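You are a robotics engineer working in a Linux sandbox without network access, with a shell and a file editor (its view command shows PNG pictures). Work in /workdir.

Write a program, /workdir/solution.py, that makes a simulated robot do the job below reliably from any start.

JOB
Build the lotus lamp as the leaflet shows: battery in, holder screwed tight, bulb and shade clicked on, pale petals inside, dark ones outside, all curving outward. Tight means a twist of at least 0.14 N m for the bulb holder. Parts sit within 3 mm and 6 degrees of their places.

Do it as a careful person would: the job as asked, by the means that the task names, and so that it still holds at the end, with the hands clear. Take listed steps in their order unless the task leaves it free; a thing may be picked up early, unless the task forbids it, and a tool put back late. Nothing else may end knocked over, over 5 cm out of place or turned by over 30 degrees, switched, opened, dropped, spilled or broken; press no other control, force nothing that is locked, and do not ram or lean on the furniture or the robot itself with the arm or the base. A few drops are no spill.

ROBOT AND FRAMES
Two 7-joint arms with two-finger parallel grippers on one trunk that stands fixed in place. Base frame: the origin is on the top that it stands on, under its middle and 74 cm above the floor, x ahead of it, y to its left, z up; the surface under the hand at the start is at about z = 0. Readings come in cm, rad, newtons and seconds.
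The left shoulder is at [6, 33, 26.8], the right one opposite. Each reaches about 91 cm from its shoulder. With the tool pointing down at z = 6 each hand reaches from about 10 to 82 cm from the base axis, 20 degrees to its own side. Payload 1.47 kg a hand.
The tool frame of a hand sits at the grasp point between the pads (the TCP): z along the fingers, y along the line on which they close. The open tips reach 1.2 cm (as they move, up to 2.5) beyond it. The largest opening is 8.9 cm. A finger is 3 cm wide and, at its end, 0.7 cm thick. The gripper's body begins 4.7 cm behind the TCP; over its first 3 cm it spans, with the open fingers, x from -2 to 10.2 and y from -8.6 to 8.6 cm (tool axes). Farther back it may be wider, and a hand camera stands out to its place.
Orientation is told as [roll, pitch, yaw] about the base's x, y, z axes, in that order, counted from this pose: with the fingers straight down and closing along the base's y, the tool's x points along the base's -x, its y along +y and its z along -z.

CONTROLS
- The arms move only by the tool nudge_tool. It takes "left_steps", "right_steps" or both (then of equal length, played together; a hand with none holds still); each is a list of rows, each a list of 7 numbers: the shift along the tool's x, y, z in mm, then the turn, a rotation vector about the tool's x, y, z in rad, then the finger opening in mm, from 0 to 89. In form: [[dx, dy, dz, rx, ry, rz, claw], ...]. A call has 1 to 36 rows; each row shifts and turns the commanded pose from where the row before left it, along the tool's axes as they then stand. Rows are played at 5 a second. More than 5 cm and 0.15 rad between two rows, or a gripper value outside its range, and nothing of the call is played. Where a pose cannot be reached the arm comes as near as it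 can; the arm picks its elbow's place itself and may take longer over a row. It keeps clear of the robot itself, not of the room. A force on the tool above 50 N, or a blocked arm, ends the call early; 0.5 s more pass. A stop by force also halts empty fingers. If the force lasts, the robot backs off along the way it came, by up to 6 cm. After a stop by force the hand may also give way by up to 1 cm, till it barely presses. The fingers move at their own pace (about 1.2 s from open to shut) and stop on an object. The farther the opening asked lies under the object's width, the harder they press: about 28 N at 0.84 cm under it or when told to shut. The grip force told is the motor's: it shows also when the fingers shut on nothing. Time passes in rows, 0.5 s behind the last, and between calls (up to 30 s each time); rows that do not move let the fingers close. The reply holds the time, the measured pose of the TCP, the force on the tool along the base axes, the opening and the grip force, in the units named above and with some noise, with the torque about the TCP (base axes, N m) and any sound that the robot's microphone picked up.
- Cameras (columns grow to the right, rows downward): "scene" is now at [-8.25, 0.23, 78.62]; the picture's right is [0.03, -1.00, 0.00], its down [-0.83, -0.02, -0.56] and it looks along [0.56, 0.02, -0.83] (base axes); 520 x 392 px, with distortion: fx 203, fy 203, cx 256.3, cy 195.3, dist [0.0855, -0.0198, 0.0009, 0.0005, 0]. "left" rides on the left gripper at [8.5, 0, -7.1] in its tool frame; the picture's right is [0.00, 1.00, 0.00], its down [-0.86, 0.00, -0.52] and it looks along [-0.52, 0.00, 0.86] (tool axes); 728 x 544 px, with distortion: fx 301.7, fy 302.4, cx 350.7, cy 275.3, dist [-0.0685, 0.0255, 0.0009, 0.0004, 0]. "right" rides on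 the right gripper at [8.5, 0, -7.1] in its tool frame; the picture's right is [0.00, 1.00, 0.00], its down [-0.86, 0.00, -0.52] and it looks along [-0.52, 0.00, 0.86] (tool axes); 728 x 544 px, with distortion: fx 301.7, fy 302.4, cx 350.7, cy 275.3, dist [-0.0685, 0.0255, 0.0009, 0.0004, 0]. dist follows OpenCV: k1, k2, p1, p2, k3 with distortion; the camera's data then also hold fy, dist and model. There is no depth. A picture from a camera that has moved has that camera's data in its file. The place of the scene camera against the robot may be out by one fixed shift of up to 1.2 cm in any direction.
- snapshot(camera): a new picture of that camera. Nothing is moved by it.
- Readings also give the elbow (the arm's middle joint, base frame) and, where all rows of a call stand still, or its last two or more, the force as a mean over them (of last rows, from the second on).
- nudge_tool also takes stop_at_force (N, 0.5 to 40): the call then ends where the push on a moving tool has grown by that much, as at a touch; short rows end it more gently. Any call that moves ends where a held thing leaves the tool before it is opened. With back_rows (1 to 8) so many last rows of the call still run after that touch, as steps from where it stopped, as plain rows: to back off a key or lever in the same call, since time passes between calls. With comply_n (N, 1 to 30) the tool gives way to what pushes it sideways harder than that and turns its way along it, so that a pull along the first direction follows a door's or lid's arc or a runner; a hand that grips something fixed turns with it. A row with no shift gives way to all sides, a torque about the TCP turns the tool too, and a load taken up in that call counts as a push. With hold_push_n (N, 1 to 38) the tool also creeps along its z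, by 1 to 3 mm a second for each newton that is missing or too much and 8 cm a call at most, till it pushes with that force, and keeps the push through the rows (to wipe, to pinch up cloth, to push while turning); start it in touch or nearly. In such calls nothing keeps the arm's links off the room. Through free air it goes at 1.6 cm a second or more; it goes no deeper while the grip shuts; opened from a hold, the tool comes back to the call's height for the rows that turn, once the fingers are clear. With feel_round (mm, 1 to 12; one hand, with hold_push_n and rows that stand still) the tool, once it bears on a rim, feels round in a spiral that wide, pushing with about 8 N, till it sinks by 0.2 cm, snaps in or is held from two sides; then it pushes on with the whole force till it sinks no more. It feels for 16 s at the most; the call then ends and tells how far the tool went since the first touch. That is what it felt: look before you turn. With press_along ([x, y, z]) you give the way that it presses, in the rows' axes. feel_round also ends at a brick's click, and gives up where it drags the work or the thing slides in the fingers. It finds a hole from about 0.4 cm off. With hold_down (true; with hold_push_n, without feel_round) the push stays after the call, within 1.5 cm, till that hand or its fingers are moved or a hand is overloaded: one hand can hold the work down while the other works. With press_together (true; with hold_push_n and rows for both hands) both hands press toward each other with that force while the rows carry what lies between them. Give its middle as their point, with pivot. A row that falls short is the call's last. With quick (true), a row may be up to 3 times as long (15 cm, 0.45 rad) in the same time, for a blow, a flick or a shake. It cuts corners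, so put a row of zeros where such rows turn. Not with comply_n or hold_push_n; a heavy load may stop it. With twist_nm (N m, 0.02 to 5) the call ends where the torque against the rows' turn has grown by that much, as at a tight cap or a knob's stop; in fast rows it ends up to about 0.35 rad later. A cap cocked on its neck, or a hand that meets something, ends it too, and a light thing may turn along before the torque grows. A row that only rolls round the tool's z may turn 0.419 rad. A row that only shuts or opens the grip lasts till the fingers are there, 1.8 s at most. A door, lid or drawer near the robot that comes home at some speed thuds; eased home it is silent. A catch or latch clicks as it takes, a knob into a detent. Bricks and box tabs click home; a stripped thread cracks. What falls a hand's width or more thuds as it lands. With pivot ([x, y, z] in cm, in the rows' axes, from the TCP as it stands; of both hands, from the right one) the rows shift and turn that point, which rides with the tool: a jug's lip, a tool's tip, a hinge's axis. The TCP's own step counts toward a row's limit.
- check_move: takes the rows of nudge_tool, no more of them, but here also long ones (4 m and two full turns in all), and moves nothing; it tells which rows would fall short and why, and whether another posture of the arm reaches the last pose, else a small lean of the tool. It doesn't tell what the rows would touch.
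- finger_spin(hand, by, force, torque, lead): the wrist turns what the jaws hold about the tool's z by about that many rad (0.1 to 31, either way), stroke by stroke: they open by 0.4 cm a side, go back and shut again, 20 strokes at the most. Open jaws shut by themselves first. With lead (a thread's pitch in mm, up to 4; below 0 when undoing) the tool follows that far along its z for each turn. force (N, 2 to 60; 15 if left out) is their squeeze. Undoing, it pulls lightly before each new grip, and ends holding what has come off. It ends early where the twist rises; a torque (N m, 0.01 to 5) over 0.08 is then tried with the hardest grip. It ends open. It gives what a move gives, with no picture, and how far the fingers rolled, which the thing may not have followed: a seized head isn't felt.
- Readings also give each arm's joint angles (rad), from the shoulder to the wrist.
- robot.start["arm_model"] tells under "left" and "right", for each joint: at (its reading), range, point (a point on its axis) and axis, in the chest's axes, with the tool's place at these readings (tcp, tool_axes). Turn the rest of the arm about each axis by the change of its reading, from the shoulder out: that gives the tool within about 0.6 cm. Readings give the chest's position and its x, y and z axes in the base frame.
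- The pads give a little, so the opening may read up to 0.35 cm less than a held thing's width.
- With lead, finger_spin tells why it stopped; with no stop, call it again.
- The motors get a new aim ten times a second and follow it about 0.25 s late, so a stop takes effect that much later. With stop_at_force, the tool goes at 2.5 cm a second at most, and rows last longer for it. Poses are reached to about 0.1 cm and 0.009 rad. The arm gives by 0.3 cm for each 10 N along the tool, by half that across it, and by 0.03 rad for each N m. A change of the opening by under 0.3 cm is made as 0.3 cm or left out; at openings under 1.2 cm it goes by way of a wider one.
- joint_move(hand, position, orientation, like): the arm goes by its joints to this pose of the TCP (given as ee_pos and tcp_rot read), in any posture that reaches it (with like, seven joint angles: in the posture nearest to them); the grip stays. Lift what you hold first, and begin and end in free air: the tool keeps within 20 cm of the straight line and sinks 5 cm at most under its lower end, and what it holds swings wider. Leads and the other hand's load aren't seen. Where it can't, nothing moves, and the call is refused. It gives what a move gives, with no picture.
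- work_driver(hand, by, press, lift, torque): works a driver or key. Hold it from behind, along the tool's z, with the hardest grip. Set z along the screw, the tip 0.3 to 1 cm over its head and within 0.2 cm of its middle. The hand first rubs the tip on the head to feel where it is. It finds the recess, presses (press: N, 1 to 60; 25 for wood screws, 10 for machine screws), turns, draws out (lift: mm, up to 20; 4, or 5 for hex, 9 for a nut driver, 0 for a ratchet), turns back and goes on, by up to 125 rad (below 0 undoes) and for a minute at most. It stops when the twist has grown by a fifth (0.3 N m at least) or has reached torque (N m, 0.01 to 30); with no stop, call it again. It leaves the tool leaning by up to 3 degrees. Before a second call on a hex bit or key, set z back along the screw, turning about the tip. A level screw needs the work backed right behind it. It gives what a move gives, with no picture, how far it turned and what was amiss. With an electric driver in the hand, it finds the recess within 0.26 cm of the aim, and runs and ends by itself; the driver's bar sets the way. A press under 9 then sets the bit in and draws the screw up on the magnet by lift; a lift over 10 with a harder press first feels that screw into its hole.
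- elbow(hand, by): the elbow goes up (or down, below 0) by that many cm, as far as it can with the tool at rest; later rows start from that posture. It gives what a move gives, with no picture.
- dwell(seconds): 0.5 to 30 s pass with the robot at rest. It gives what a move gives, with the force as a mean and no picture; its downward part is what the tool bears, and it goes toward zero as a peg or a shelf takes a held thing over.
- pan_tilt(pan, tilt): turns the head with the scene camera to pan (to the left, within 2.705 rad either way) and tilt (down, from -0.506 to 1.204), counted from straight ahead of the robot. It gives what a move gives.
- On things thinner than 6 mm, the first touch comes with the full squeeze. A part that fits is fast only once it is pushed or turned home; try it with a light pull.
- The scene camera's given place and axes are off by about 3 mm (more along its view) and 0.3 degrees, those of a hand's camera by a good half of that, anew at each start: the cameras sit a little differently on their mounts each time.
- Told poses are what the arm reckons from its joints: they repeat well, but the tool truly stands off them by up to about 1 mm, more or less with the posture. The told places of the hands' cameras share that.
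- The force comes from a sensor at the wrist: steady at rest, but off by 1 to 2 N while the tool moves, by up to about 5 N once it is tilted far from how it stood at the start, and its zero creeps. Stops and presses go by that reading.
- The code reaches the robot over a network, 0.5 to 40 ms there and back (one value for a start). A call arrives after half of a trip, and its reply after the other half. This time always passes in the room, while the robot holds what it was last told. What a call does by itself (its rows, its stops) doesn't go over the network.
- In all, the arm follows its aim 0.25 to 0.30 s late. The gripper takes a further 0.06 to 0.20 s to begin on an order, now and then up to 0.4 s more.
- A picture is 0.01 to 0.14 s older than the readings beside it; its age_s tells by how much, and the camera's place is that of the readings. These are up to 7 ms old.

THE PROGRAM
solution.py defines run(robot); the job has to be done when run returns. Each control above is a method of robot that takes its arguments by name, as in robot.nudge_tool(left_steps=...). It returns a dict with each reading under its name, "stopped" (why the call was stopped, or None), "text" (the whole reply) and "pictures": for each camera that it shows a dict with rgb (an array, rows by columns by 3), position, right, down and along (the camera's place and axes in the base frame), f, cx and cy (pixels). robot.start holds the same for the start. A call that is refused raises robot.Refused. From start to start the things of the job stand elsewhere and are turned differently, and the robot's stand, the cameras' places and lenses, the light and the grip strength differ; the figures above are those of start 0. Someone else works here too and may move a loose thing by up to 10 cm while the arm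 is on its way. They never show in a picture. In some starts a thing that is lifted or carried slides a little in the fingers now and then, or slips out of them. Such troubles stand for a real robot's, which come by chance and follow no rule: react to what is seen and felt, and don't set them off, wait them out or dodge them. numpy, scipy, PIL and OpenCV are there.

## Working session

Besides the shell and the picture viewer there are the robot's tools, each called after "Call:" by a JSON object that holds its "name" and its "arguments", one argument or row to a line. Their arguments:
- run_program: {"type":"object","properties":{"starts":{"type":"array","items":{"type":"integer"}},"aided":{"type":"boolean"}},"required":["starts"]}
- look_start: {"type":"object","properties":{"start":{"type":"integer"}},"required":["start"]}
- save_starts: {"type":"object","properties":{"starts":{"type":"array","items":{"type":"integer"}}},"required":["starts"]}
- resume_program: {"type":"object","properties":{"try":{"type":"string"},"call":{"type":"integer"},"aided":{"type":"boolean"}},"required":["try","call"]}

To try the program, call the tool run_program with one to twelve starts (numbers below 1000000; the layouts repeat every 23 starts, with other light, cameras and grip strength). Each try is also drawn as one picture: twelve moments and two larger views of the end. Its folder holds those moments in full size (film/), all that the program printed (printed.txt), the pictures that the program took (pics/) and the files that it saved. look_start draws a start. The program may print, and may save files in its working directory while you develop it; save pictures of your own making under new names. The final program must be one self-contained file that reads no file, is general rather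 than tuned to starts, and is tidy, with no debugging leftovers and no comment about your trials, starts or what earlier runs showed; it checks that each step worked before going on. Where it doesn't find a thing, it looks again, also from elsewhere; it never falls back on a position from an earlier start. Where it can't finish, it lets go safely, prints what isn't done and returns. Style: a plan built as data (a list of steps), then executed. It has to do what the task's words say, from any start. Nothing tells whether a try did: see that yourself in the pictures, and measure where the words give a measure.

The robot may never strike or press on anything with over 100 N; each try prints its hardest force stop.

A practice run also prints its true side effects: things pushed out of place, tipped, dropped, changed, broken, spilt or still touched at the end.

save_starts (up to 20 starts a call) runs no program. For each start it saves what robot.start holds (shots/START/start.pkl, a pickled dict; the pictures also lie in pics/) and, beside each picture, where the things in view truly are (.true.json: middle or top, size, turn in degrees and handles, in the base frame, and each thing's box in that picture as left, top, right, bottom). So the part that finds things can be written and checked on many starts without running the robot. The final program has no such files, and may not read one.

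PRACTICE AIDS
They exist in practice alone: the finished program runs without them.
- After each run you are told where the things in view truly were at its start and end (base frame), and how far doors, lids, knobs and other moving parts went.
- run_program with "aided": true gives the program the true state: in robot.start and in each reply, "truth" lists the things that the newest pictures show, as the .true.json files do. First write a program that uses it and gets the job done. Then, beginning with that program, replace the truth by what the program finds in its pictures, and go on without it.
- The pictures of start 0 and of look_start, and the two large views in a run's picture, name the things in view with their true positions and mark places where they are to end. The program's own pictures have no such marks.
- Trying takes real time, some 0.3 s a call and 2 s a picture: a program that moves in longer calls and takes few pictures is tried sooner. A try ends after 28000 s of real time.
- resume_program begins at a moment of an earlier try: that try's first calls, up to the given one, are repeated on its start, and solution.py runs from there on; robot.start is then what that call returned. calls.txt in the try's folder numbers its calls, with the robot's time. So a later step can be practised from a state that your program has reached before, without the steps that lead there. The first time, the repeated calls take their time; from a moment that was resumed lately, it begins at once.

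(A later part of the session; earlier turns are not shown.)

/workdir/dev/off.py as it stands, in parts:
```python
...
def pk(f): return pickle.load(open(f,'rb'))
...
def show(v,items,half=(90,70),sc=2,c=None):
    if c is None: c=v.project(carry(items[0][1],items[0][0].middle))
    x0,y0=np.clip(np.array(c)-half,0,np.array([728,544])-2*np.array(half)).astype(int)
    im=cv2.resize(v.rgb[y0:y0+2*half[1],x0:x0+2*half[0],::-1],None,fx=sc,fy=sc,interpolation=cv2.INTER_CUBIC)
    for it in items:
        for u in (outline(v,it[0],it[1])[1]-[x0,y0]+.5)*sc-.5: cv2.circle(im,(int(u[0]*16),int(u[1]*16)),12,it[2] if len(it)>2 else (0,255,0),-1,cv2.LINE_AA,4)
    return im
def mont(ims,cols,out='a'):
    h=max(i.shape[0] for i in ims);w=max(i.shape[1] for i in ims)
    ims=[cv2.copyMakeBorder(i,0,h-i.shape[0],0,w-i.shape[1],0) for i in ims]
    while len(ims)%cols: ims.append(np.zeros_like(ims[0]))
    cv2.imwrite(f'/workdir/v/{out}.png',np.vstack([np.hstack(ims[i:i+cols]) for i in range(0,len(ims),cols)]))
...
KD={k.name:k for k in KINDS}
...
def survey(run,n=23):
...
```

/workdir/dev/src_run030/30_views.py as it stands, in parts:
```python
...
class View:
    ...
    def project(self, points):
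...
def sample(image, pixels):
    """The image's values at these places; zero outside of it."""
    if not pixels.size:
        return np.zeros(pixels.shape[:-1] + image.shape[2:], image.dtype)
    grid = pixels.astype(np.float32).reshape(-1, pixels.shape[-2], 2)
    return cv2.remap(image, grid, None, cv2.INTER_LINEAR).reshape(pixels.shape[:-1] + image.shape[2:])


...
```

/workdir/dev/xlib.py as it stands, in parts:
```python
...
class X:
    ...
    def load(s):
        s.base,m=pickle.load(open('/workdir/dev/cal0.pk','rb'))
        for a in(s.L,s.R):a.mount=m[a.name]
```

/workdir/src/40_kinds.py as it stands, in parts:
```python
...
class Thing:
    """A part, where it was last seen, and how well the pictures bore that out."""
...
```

Call:
{"name": "run_program", "arguments": {
  "starts": [110,112,113,114,93,96,99],
  "aided": true
}}

```text
start 110: the program ran to its end; ended at 71 s after 55 calls; force stops 0; side effects: none; picture: runs/037_start110/film.png
truly, at the start (base frame, cm): battery pack middle [57.6, 4.5, 2.6], turned -6.0 degrees; pale lamp petal middle [39.0, -12.3, 1.5], turned 115.0 degrees; pale lamp petal middle [41.7, -28.8, 2.2], turned 162.0 degrees; pale lamp petal middle [49.7, -29.7, 2.2], turned 148.0 degrees; pale lamp petal middle [60.1, -7.3, 1.4], turned -174.0 degrees; pale lamp petal middle [39.5, -20.4, 1.5], turned 2.0 degrees; pale lamp petal middle [41.4, -38.3, 1.4], turned 77.0 degrees; pale lamp petal middle [33.4, -23.9, 2.0], turned 115.0 degrees; pale lamp petal middle [33.4, -36.7, 2.0], turned 103.0 degrees; dark lamp petal middle [45.2, 17.0, 1.6], turned 148.0 degrees; dark lamp petal middle [58.8, 27.8, 1.8], turned 3.0 degrees; dark lamp petal middle [43.3, 33.8, 3.1], turned -158.0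 degrees; dark lamp petal middle [55.1, 11.3, 2.5], turned 133.0 degrees; dark lamp petal middle [31.0, 24.0, 1.6], turned 176.0 degrees; dark lamp petal middle [29.2, 36.1, 1.6], turned 153.0 degrees; dark lamp petal middle [38.5, 25.0, 2.4], turned 7.0 degrees
truly, at the end (base frame, cm): battery pack middle [57.6, 4.5, 2.6], turned -6.0 degrees; pale lamp petal middle [39.0, -12.3, 1.5], turned 115.0 degrees; pale lamp petal middle [41.7, -28.8, 2.2], turned 162.0 degrees; pale lamp petal middle [49.7, -29.7, 2.2], turned 148.0 degrees; pale lamp petal middle [60.1, -7.3, 1.4], turned -174.0 degrees; pale lamp petal middle [39.5, -20.4, 1.5], turned 2.0 degrees; pale lamp petal middle [41.4, -38.3, 1.4], turned 77.0 degrees; pale lamp petal middle [33.4, -23.9, 2.0], turned 115.0 degrees; pale lamp petal middle [33.4, -36.7, 2.0], turned 103.0 degrees; dark lamp petal middle [45.2, 17.0, 1.6], turned 148.0 degrees; dark lamp petal middle [58.8, 27.8, 1.8], turned 3.0 degrees; dark lamp petal middle [43.3, 33.8, 3.1], turned -158.0 degrees; dark lamp petal middle [55.1, 11.3, 2.5], turned 133.0 degrees; dark lamp petal middle [31.0, 24.0, 1.6], turned 176.0 degrees; dark lamp petal middle [29.2, 36.1, 1.6], turned 153.0 degrees; dark lamp petal middle [38.5, 25.0, 2.4], turned 7.0 degrees
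0 steps 0 troubles  The lamp is built. RES end cpu12 mem268

start 112: the program ran to its end; ended at 68 s after 52 calls; force stops 0; side effects: none; picture: runs/037_start112/film.png
truly, at the start (base frame, cm): battery pack middle [33.3, -26.5, 2.6], turned 161.0 degrees; pale lamp petal middle [63.1, -22.6, 1.0], turned 87.0 degrees; pale lamp petal middle [57.5, -38.3, 1.4], turned 167.0 degrees; pale lamp petal middle [38.4, -41.7, 1.2], turned -173.0 degrees; pale lamp petal middle [47.1, -32.6, 2.6], turned -168.0 degrees; pale lamp petal middle [59.6, -12.7, 1.4], turned -158.0 degrees; pale lamp petal middle [44.8, -35.1, 1.4], turned -107.0 degrees; pale lamp petal middle [32.9, -18.5, 1.4], turned -49.0 degrees; pale lamp petal middle [31.9, -36.6, 1.7], turned 45.0 degrees; dark lamp petal middle [64.0, -4.9, 1.3], turned -95.0 degrees; dark lamp petal middle [55.9, 14.5, 2.6], turned -37.0 degrees; dark lamp petal middle [46.6, 24.6, 2.6], turned -31.0 degrees; dark lamp petal middle [65.1, 5.1, 1.0], turned -175.0 degrees; dark lamp petal middle [61.7, 16.1, 1.8], turned -126.0 degrees; dark lamp petal middle [37.0, 30.6, 1.6], turned -145.0 degrees; dark lamp petal middle [33.3, 14.0, 2.3], turned 57.0 degrees
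truly, at the end (base frame, cm): battery pack middle [33.3, -26.5, 2.6], turned 161.0 degrees; pale lamp petal middle [63.1, -22.6, 1.0], turned 87.0 degrees; pale lamp petal middle [57.5, -38.3, 1.4], turned 167.0 degrees; pale lamp petal middle [38.4, -41.7, 1.2], turned -173.0 degrees; pale lamp petal middle [47.1, -32.6, 2.6], turned -168.0 degrees; pale lamp petal middle [59.6, -12.7, 1.4], turned -158.0 degrees; pale lamp petal middle [44.8, -35.1, 1.4], turned -107.0 degrees; pale lamp petal middle [32.9, -18.5, 1.4], turned -49.0 degrees; pale lamp petal middle [31.9, -36.6, 1.7], turned 45.0 degrees; dark lamp petal middle [64.0, -4.9, 1.3], turned -95.0 degrees; dark lamp petal middle [55.9, 14.5, 2.6], turned -37.0 degrees; dark lamp petal middle [46.6, 24.6, 2.6], turned -31.0 degrees; dark lamp petal middle [65.1, 5.1, 1.0], turned -175.0 degrees; dark lamp petal middle [61.7, 16.1, 1.8], turned -126.0 degrees; dark lamp petal middle [37.0, 30.6, 1.6], turned -145.0 degrees; dark lamp petal middle [33.3, 14.0, 2.3], turned 57.0 degrees
0 steps 0 troubles  The lamp is built. RES end cpu12 mem265

start 113: the program ran to its end; ended at 72 s after 55 calls; force stops 0; side effects: none; picture: runs/037_start113/film.png
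truly, at the start (base frame, cm): battery pack middle [45.1, -11.4, 2.6], turned 66.0 degrees; pale lamp petal middle [61.1, -21.6, 1.2], turned 69.0 degrees; pale lamp petal middle [62.9, -4.4, 1.0], turned 90.0 degrees; pale lamp petal middle [58.7, -12.0, 1.4], turned 164.0 degrees; pale lamp petal middle [32.6, -2.3, 1.4], turned -177.0 degrees; pale lamp petal middle [35.1, -29.9, 1.4], turned -108.0 degrees; pale lamp petal middle [43.3, -21.0, 2.1], turned -143.0 degrees; pale lamp petal middle [33.0, -23.0, 1.4], turned 118.0 degrees; pale lamp petal middle [58.5, -35.4, 1.4], turned 169.0 degrees; dark lamp petal middle [44.7, 14.1, 2.3], turned -120.0 degrees; dark lamp petal middle [31.3, 24.6, 1.6], turned 166.0 degrees; dark lamp petal middle [62.6, 5.5, 1.6], turned -93.0 degrees; dark lamp petal middle [59.1, 46.7, 1.0], turned 34.0 degrees; dark lamp petal middle [56.5, 9.0, 2.3], turned 176.0 degrees; dark lamp petal middle [49.7, 43.4, 1.4], turned -19.0 degrees; dark lamp petal middle [52.7, 25.8, 3.1], turned -149.0 degrees
truly, at the end (base frame, cm): battery pack middle [45.1, -11.4, 2.6], turned 66.0 degrees; pale lamp petal middle [61.1, -21.6, 1.2], turned 69.0 degrees; pale lamp petal middle [62.9, -4.4, 1.0], turned 90.0 degrees; pale lamp petal middle [58.7, -12.0, 1.4], turned 164.0 degrees; pale lamp petal middle [32.6, -2.3, 1.4], turned -177.0 degrees; pale lamp petal middle [35.1, -29.9, 1.4], turned -108.0 degrees; pale lamp petal middle [43.3, -21.0, 2.1], turned -143.0 degrees; pale lamp petal middle [33.0, -23.0, 1.4], turned 118.0 degrees; pale lamp petal middle [58.5, -35.4, 1.4], turned 169.0 degrees; dark lamp petal middle [44.7, 14.1, 2.3], turned -120.0 degrees; dark lamp petal middle [31.3, 24.6, 1.6], turned 166.0 degrees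; dark lamp petal middle [62.6, 5.5, 1.6], turned -93.0 degrees; dark lamp petal middle [59.1, 46.7, 1.0], turned 34.0 degrees; dark lamp petal middle [56.5, 9.0, 2.3], turned 176.0 degrees; dark lamp petal middle [49.7, 43.4, 1.4], turned -19.0 degrees; dark lamp petal middle [52.7, 25.8, 3.1], turned -149.0 degrees
0 steps 0 troubles  The lamp is built. RES end cpu12 mem281

start 114: the program ran to its end; ended at 70 s after 53 calls; force stops 0; side effects: none; picture: runs/037_start114/film.png
truly, at the start (base frame, cm): battery pack middle [58.4, -4.6, 2.6], turned -24.0 degrees; pale lamp petal middle [36.4, -37.2, 1.4], turned -77.0 degrees; pale lamp petal middle [41.7, -13.0, 2.1], turned 19.0 degrees; pale lamp petal middle [58.6, -19.3, 1.4], turned -44.0 degrees; pale lamp petal middle [59.1, -37.3, 1.4], turned -118.0 degrees; pale lamp petal middle [42.3, -21.9, 1.4], turned 83.0 degrees; pale lamp petal middle [47.1, -11.6, 1.4], turned -127.0 degrees; pale lamp petal middle [43.9, -29.4, 1.9], turned 115.0 degrees; pale lamp petal middle [30.2, -25.6, 1.6], turned 65.0 degrees; dark lamp petal middle [64.9, 24.3, 1.0], turned -75.0 degrees; dark lamp petal middle [46.5, 27.4, 2.5], turned -173.0 degrees; dark lamp petal middle [57.9, 8.0, 1.7], turned -177.0 degrees; dark lamp petal middle [50.4, 17.4, 2.2], turned -175.0 degrees; dark lamp petal middle [50.5, 42.1, 2.1], turned 54.0 degrees; dark lamp petal middle [47.3, 45.9, 0.7], turned -84.0 degrees; dark lamp petal middle [59.8, 0.8, 1.5], turned 124.0 degrees
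truly, at the end (base frame, cm): battery pack middle [58.4, -4.6, 2.6], turned -24.0 degrees; pale lamp petal middle [36.4, -37.2, 1.4], turned -77.0 degrees; pale lamp petal middle [41.7, -13.0, 2.1], turned 19.0 degrees; pale lamp petal middle [58.6, -19.3, 1.4], turned -44.0 degrees; pale lamp petal middle [59.1, -37.3, 1.4], turned -118.0 degrees; pale lamp petal middle [42.3, -21.9, 1.4], turned 83.0 degrees; pale lamp petal middle [47.1, -11.6, 1.4], turned -127.0 degrees; pale lamp petal middle [43.9, -29.4, 1.9], turned 115.0 degrees; pale lamp petal middle [30.2, -25.6, 1.6], turned 65.0 degrees; dark lamp petal middle [64.9, 24.3, 1.0], turned -75.0 degrees; dark lamp petal middle [46.5, 27.4, 2.5], turned -173.0 degrees; dark lamp petal middle [57.9, 8.0, 1.7], turned -177.0 degrees; dark lamp petal middle [50.4, 17.4, 2.2], turned -175.0 degrees; dark lamp petal middle [50.5, 42.1, 2.1], turned 54.0 degrees; dark lamp petal middle [47.3, 45.9, 0.7], turned -84.0 degrees; dark lamp petal middle [59.8, 0.8, 1.5], turned 124.0 degrees
0 steps 0 troubles  The lamp is built. RES end cpu12 mem268

start 93: the program ran to its end; ended at 67 s after 55 calls; force stops 0; side effects: none; picture: runs/037_start93/film.png
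truly, at the start (base frame, cm): battery pack middle [48.2, -42.4, 1.5], turned -3.0 degrees; pale lamp petal middle [52.4, -10.4, 1.4], turned -139.0 degrees; pale lamp petal middle [38.4, -10.8, 1.4], turned -141.0 degrees; pale lamp petal middle [47.5, -22.2, 1.4], turned -10.0 degrees; pale lamp petal middle [61.9, -5.7, 1.4], turned -151.0 degrees; pale lamp petal middle [27.1, -25.3, 1.0], turned -14.0 degrees; pale lamp petal middle [58.5, -31.7, 1.4], turned -117.0 degrees; pale lamp petal middle [47.5, -30.4, 1.4], turned 87.0 degrees; pale lamp petal middle [62.8, -20.0, 1.4], turned 166.0 degrees; dark lamp petal middle [42.2, 45.5, 1.0], turned -27.0 degrees; dark lamp petal middle [50.1, 30.0, 7.1], turned 90.0 degrees; dark lamp petal middle [32.0, 44.6, 1.1], turned -19.0 degrees; dark lamp petal middle [48.7, 41.7, 1.7], turned 87.0 degrees; dark lamp petal middle [31.0, 32.5, 1.6], turned -23.0 degrees; dark lamp petal middle [39.7, 26.1, 2.3], turned 164.0 degrees; dark lamp petal middle [31.4, 20.1, 3.4], turned 60.0 degrees
truly, at the end (base frame, cm): battery pack middle [48.2, -42.4, 1.5], turned -3.0 degrees; pale lamp petal middle [52.4, -10.4, 1.4], turned -139.0 degrees; pale lamp petal middle [38.4, -10.8, 1.4], turned -141.0 degrees; pale lamp petal middle [47.5, -22.2, 1.4], turned -10.0 degrees; pale lamp petal middle [61.9, -5.7, 1.4], turned -151.0 degrees; pale lamp petal middle [27.1, -25.3, 1.0], turned -14.0 degrees; pale lamp petal middle [58.5, -31.7, 1.4], turned -117.0 degrees; pale lamp petal middle [47.5, -30.4, 1.4], turned 87.0 degrees; pale lamp petal middle [62.8, -20.0, 1.4], turned 166.0 degrees; dark lamp petal middle [42.2, 45.5, 1.0], turned -27.0 degrees; dark lamp petal middle [50.1, 30.0, 7.1], turned 90.0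 degrees; dark lamp petal middle [32.0, 44.6, 1.1], turned -19.0 degrees; dark lamp petal middle [48.7, 41.7, 1.7], turned 87.0 degrees; dark lamp petal middle [31.0, 32.5, 1.6], turned -23.0 degrees; dark lamp petal middle [39.7, 26.1, 2.3], turned 164.0 degrees; dark lamp petal middle [31.4, 20.1, 3.4], turned 60.0 degrees
0 steps 0 troubles  The lamp is built. RES end cpu12 mem278

start 96: the program ran to its end; ended at 75 s after 55 calls; force stops 0; side effects: none; picture: runs/037_start96/film.png
truly, at the start (base frame, cm): battery pack middle [37.4, -34.1, 2.6], turned -101.0 degrees; pale lamp petal middle [54.6, -15.4, 1.9], turned -119.0 degrees; pale lamp petal middle [48.4, -12.5, 1.5], turned 179.0 degrees; pale lamp petal middle [30.8, -32.5, 1.4], turned 177.0 degrees; pale lamp petal middle [59.7, 12.2, 1.4], turned 59.0 degrees; pale lamp petal middle [46.7, -38.4, 1.0], turned 173.0 degrees; pale lamp petal middle [34.7, -11.3, 1.4], turned 161.0 degrees; pale lamp petal middle [60.5, -14.7, 1.4], turned -157.0 degrees; pale lamp petal middle [42.5, -15.2, 2.3], turned 60.0 degrees; dark lamp petal middle [55.5, 21.8, 3.0], turned 102.0 degrees; dark lamp petal middle [51.4, 26.6, 3.5], turned -158.0 degrees; dark lamp petal middle [32.4, 44.5, 1.1], turned -75.0 degrees; dark lamp petal middle [37.8, 14.7, 1.6], turned 141.0 degrees; dark lamp petal middle [62.7, 44.4, 1.1], turned -12.0 degrees; dark lamp petal middle [41.9, 38.0, 7.1], turned 90.0 degrees; dark lamp petal middle [46.4, 42.4, 1.6], turned 84.0 degrees
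truly, at the end (base frame, cm): battery pack middle [37.4, -34.1, 2.6], turned -101.0 degrees; pale lamp petal middle [54.6, -15.4, 1.9], turned -119.0 degrees; pale lamp petal middle [48.4, -12.5, 1.5], turned 179.0 degrees; pale lamp petal middle [30.8, -32.5, 1.4], turned 177.0 degrees; pale lamp petal middle [59.7, 12.2, 1.4], turned 59.0 degrees; pale lamp petal middle [46.7, -38.4, 1.0], turned 173.0 degrees; pale lamp petal middle [34.7, -11.3, 1.4], turned 161.0 degrees; pale lamp petal middle [60.5, -14.7, 1.4], turned -157.0 degrees; pale lamp petal middle [42.5, -15.2, 2.3], turned 60.0 degrees; dark lamp petal middle [55.5, 21.8, 3.0], turned 102.0 degrees; dark lamp petal middle [51.4, 26.6, 3.5], turned -158.0 degrees; dark lamp petal middle [32.4, 44.5, 1.1], turned -75.0 degrees; dark lamp petal middle [37.8, 14.7, 1.6], turned 141.0 degrees; dark lamp petal middle [62.7, 44.4, 1.1], turned -12.0 degrees; dark lamp petal middle [41.9, 38.0, 7.1], turned 90.0 degrees; dark lamp petal middle [46.4, 42.4, 1.6], turned 84.0 degrees
0 steps 0 troubles  The lamp is built. RES end cpu12 mem289

start 99: the program ran to its end; ended at 67 s after 53 calls; force stops 0; side effects: none; picture: runs/037_start99/film.png
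truly, at the start (base frame, cm): battery pack middle [57.1, -27.5, 2.6], turned -154.0 degrees; pale lamp petal middle [61.9, -5.6, 1.4], turned 21.0 degrees; pale lamp petal middle [42.4, -35.9, 1.9], turned -52.0 degrees; pale lamp petal middle [62.8, -33.7, 1.4], turned -5.0 degrees; pale lamp petal middle [48.7, -24.9, 2.1], turned 30.0 degrees; pale lamp petal middle [35.9, -43.8, 1.3], turned 69.0 degrees; pale lamp petal middle [27.4, -33.5, 1.0], turned -168.0 degrees; pale lamp petal middle [38.0, -29.2, 2.2], turned -23.0 degrees; pale lamp petal middle [49.7, -16.0, 1.4], turned 86.0 degrees; dark lamp petal middle [48.3, 16.6, 3.3], turned 40.0 degrees; dark lamp petal middle [50.1, 25.0, 7.1], turned 90.0 degrees; dark lamp petal middle [60.3, 39.5, 1.2], turned -53.0 degrees; dark lamp petal middle [41.9, 17.0, 7.1], turned 90.0 degrees; dark lamp petal middle [44.6, 26.0, 3.4], turned -128.0 degrees; dark lamp petal middle [40.7, 32.8, 2.5], turned 166.0 degrees; dark lamp petal middle [33.7, 17.0, 7.1], turned 90.0 degrees
truly, at the end (base frame, cm): battery pack middle [57.1, -27.5, 2.6], turned -154.0 degrees; pale lamp petal middle [61.9, -5.6, 1.4], turned 21.0 degrees; pale lamp petal middle [42.4, -35.9, 1.9], turned -52.0 degrees; pale lamp petal middle [62.8, -33.7, 1.4], turned -5.0 degrees; pale lamp petal middle [48.7, -24.9, 2.1], turned 30.0 degrees; pale lamp petal middle [35.9, -43.8, 1.3], turned 69.0 degrees; pale lamp petal middle [27.4, -33.5, 1.0], turned -168.0 degrees; pale lamp petal middle [38.0, -29.2, 2.2], turned -23.0 degrees; pale lamp petal middle [49.7, -16.0, 1.4], turned 86.0 degrees; dark lamp petal middle [48.3, 16.6, 3.3], turned 40.0 degrees; dark lamp petal middle [50.1, 25.0, 7.1], turned 90.0 degrees; dark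 lamp petal middle [60.3, 39.5, 1.2], turned -53.0 degrees; dark lamp petal middle [41.9, 17.0, 7.1], turned 90.0 degrees; dark lamp petal middle [44.6, 26.0, 3.4], turned -128.0 degrees; dark lamp petal middle [40.7, 32.8, 2.5], turned 166.0 degrees; dark lamp petal middle [33.7, 17.0, 7.1], turned 90.0 degrees
0 steps 0 troubles  The lamp is built. RES end cpu11 mem259
```

```bash
cd /workdir; grep -H "RES stock" runs/03[67]_*/log.txt | cut -c1-90; python3 -c "
import json,glob
for f in sorted(glob.glob('shots/9/pics/*scene*.true.json')):
    d=json.load(open(f));print(str(d)[:500])"
```

```text
runs/036_start101/log.txt:RES stock [42.98  1.97] [1, 1, 1, 0, 8, 8] cpu17 mem278
runs/036_start102/log.txt:RES stock [43.05  1.92] [1, 1, 1, 1, 8, 8] cpu14 mem280
runs/036_start103/log.txt:RES stock [43.02  2.02] [1, 1, 1, 1, 8, 8] cpu14 mem278
runs/036_start105/log.txt:RES stock [43.01  2.02] [1, 1, 1, 1, 8, 8] cpu12 mem277
runs/036_start106/log.txt:RES stock [43.    1.95] [1, 1, 1, 1, 8, 8] cpu11 mem278
runs/036_start107/log.txt:RES stock [43.08  2.06] [1, 0, 1, 1, 8, 7] cpu15 mem339
runs/036_start108/log.txt:RES stock [42.98  2.01] [1, 1, 1, 1, 8, 8] cpu12 mem280
runs/036_start109/log.txt:RES stock [43.01  1.97] [1, 1, 1, 1, 8, 8] cpu13 mem277
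runs/037_start110/log.txt:RES stock [42.97  1.93] [1, 1, 1, 1, 8, 8] cpu11 mem268
runs/037_start112/log.txt:RES stock [42.98 -3.05] [1, 1, 1, 1, 8, 8] cpu12 mem265
runs/037_start113/log.txt:RES stock [43.02  2.  ] [1, 1, 1, 1, 8, 8] cpu12 mem281
runs/037_start114/log.txt:RES stock [43.01  2.04] [1, 1, 1, 1, 8, 8] cpu12 mem268
runs/037_start93/log.txt:RES stock [43.13  1.98] [1, 1, 1, 1, 8, 8] cpu11 mem278
runs/037_start96/log.txt:RES stock [43.03  1.99] [1, 1, 1, 1, 8, 8] cpu12 mem289
runs/037_start99/log.txt:RES stock [42.97 -2.97] [1, 1, 1, 1, 8, 8] cpu11 mem259
{'time_s': 0.0, 'things': [{'name': 'battery pack', 'centre': [38.2, -31.7, 2.6], 'size': [3.0, 3.0, 3.4], 'yaw': 110.0, 'tilt': 0, 'foot_top_z': [0.9, 4.3], 'box': [338, 205, 347, 215]}, {'name': 'pale lamp petal', 'centre': [60.1, -0.4, 1.4], 'size': [4.4, 3.0, 11.4], 'yaw': 147.0, 'tilt': 106, 'foot_top_z': [-1.6, 4.5], 'box': [263, 162, 283, 175]}, {'name': 'pale lamp petal', 'centre': [28.4, -23.7, 1.1], 'size': [4.4, 3.0, 11.4], 'yaw': -114.0, 'tilt': 112, 'foot_top_z': [-2.4, 4.6], 'box':
```

```bash
cd /workdir/dev; cat > t_14.py <<'EOF'
from off import *
ims=[]
for run in sys.argv[1:]:
    base,vs,tr=survey(run,26);b,f=pk(f'/workdir/runs/{run}/found.pk');f=[Thing(KD[n],T,s) for n,T,s in f]
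    for t in tr:
        c=np.array(t['centre'])
        if min(np.linalg.norm(x.middle-c) for x in f)>1 and any(k in t['name'] for k in('petal','shade','holder','bulb','batt')):
            print(run,t['name'],c,t['tilt'],t['yaw'])
            near=sorted([v for v in vs[6:] if sample(v.free,v.project(c[None]))[0]],key=lambda v:np.linalg.norm(v.place-c))[:3]
            for v in near: ims.append(show(v,[(x.kind.shape,x.pose) for x in f if np.linalg.norm(x.middle-c)<12],(120,90),2,v.project(c)))
mont(ims,3)
EOF
python3 t_14.py 036_start101 036_start107 030_start0
```

```text
036_start107 dark lamp petal [25.6 26.9  1.1] 74 123.0
030_start0 battery pack [ 35.9 -37.4  14.6] 1 -76.0
```

View /workdir/v/a.png

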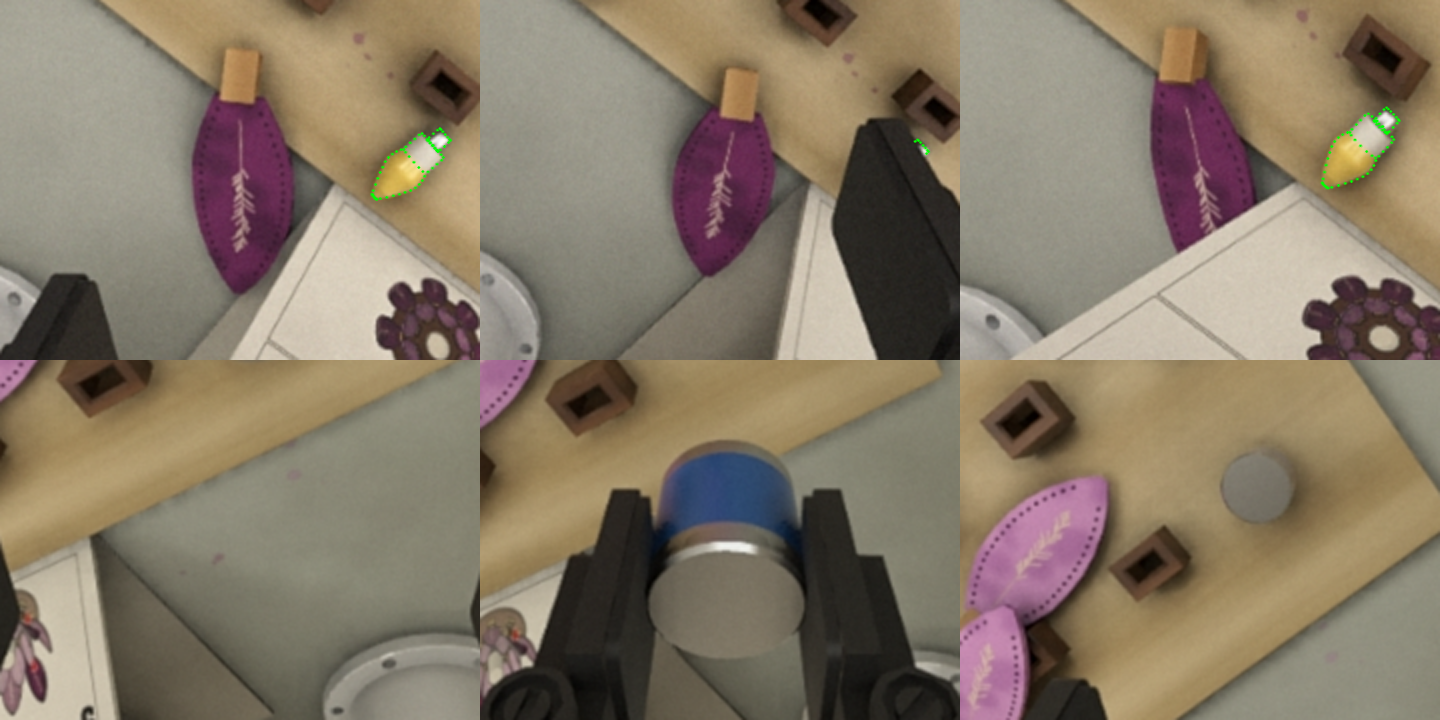

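```bash
cd /workdir && ls && wc -l src/*.py && ls dev && ls runs | tail -30 && cat mk.sh
```

```text
__pycache__
dev
mk.sh
mont.py
pics
runs
shots
solution.py
src
start0
tr.py
v
   116 src/00_head.py
   432 src/10_arms.py
   118 src/20_shapes.py
   201 src/30_views.py
   128 src/35_base.py
   173 src/40_kinds.py
   314 src/45_find.py
   161 src/50_bench.py
   288 src/60_hands.py
   277 src/70_plan.py
  2208 total
base0.npy
c1.py
cal0.pk
col.pk
devlib.py
e1.py
e10.py
e11.py
e2.py
e3.py
e4.py
e5.py
e6.py
e7.py
e8.py
e9.py
ed.py
fake.py
lab.pk
lib0.py
log.py
m_base.py
m_fing.py
m_fix.py
m_lay.py
m_leaf.py
m_parts.py
m_parts2.py
m_petal.py
m_petal2.py
m_petal3.py
m_petal4.py
meas.py
mont.py
off.py
petal0.npz
petal1.npz
res.py
src_run030
t_1.py
t_10.py
t_11.py
t_12.py
t_13.py
t_14.py
t_2.py
t_3.py
t_4.py
t_5.py
t_6.py
t_7.py
t_8.py
t_9.py
t_b.py
t_b2.py
t_base.py
t_bd.py
t_c.py
t_cal.py
t_col.py
t_f2.py
t_find.py
t_g2.py
t_gr.py
t_hand.py
t_lab.py
t_lbl.py
t_ov.py
t_plan.py
t_reach.py
t_show.py
t_sock.py
t_st.py
t_w.py
t_w2.py
tp.py
v1.py
x1.py
x10.py
x11.py
x12.py
x13.py
x14.py
x15.py
x16.py
x17.py
x18.py
x2.py
x3.py
x4.py
x5.py
x6.py
x6h.py
x7.py
x8.py
x9.py
xlib.py
028_start1
029_start1
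030_start0
030_start12
030_start19
030_start2
030_start3
030_start5
030_start6
030_start8
031_start6
032_start8
033_start8
034_start8
035_start8
036_start101
036_start102
036_start103
036_start105
036_start106
036_start107
036_start108
036_start109
037_start110
037_start112
037_start113
037_start114
037_start93
037_start96
037_start99
#!/bin/bash
cd /workdir; cat "$@" > solution.py; python3 -m py_compile solution.py
```

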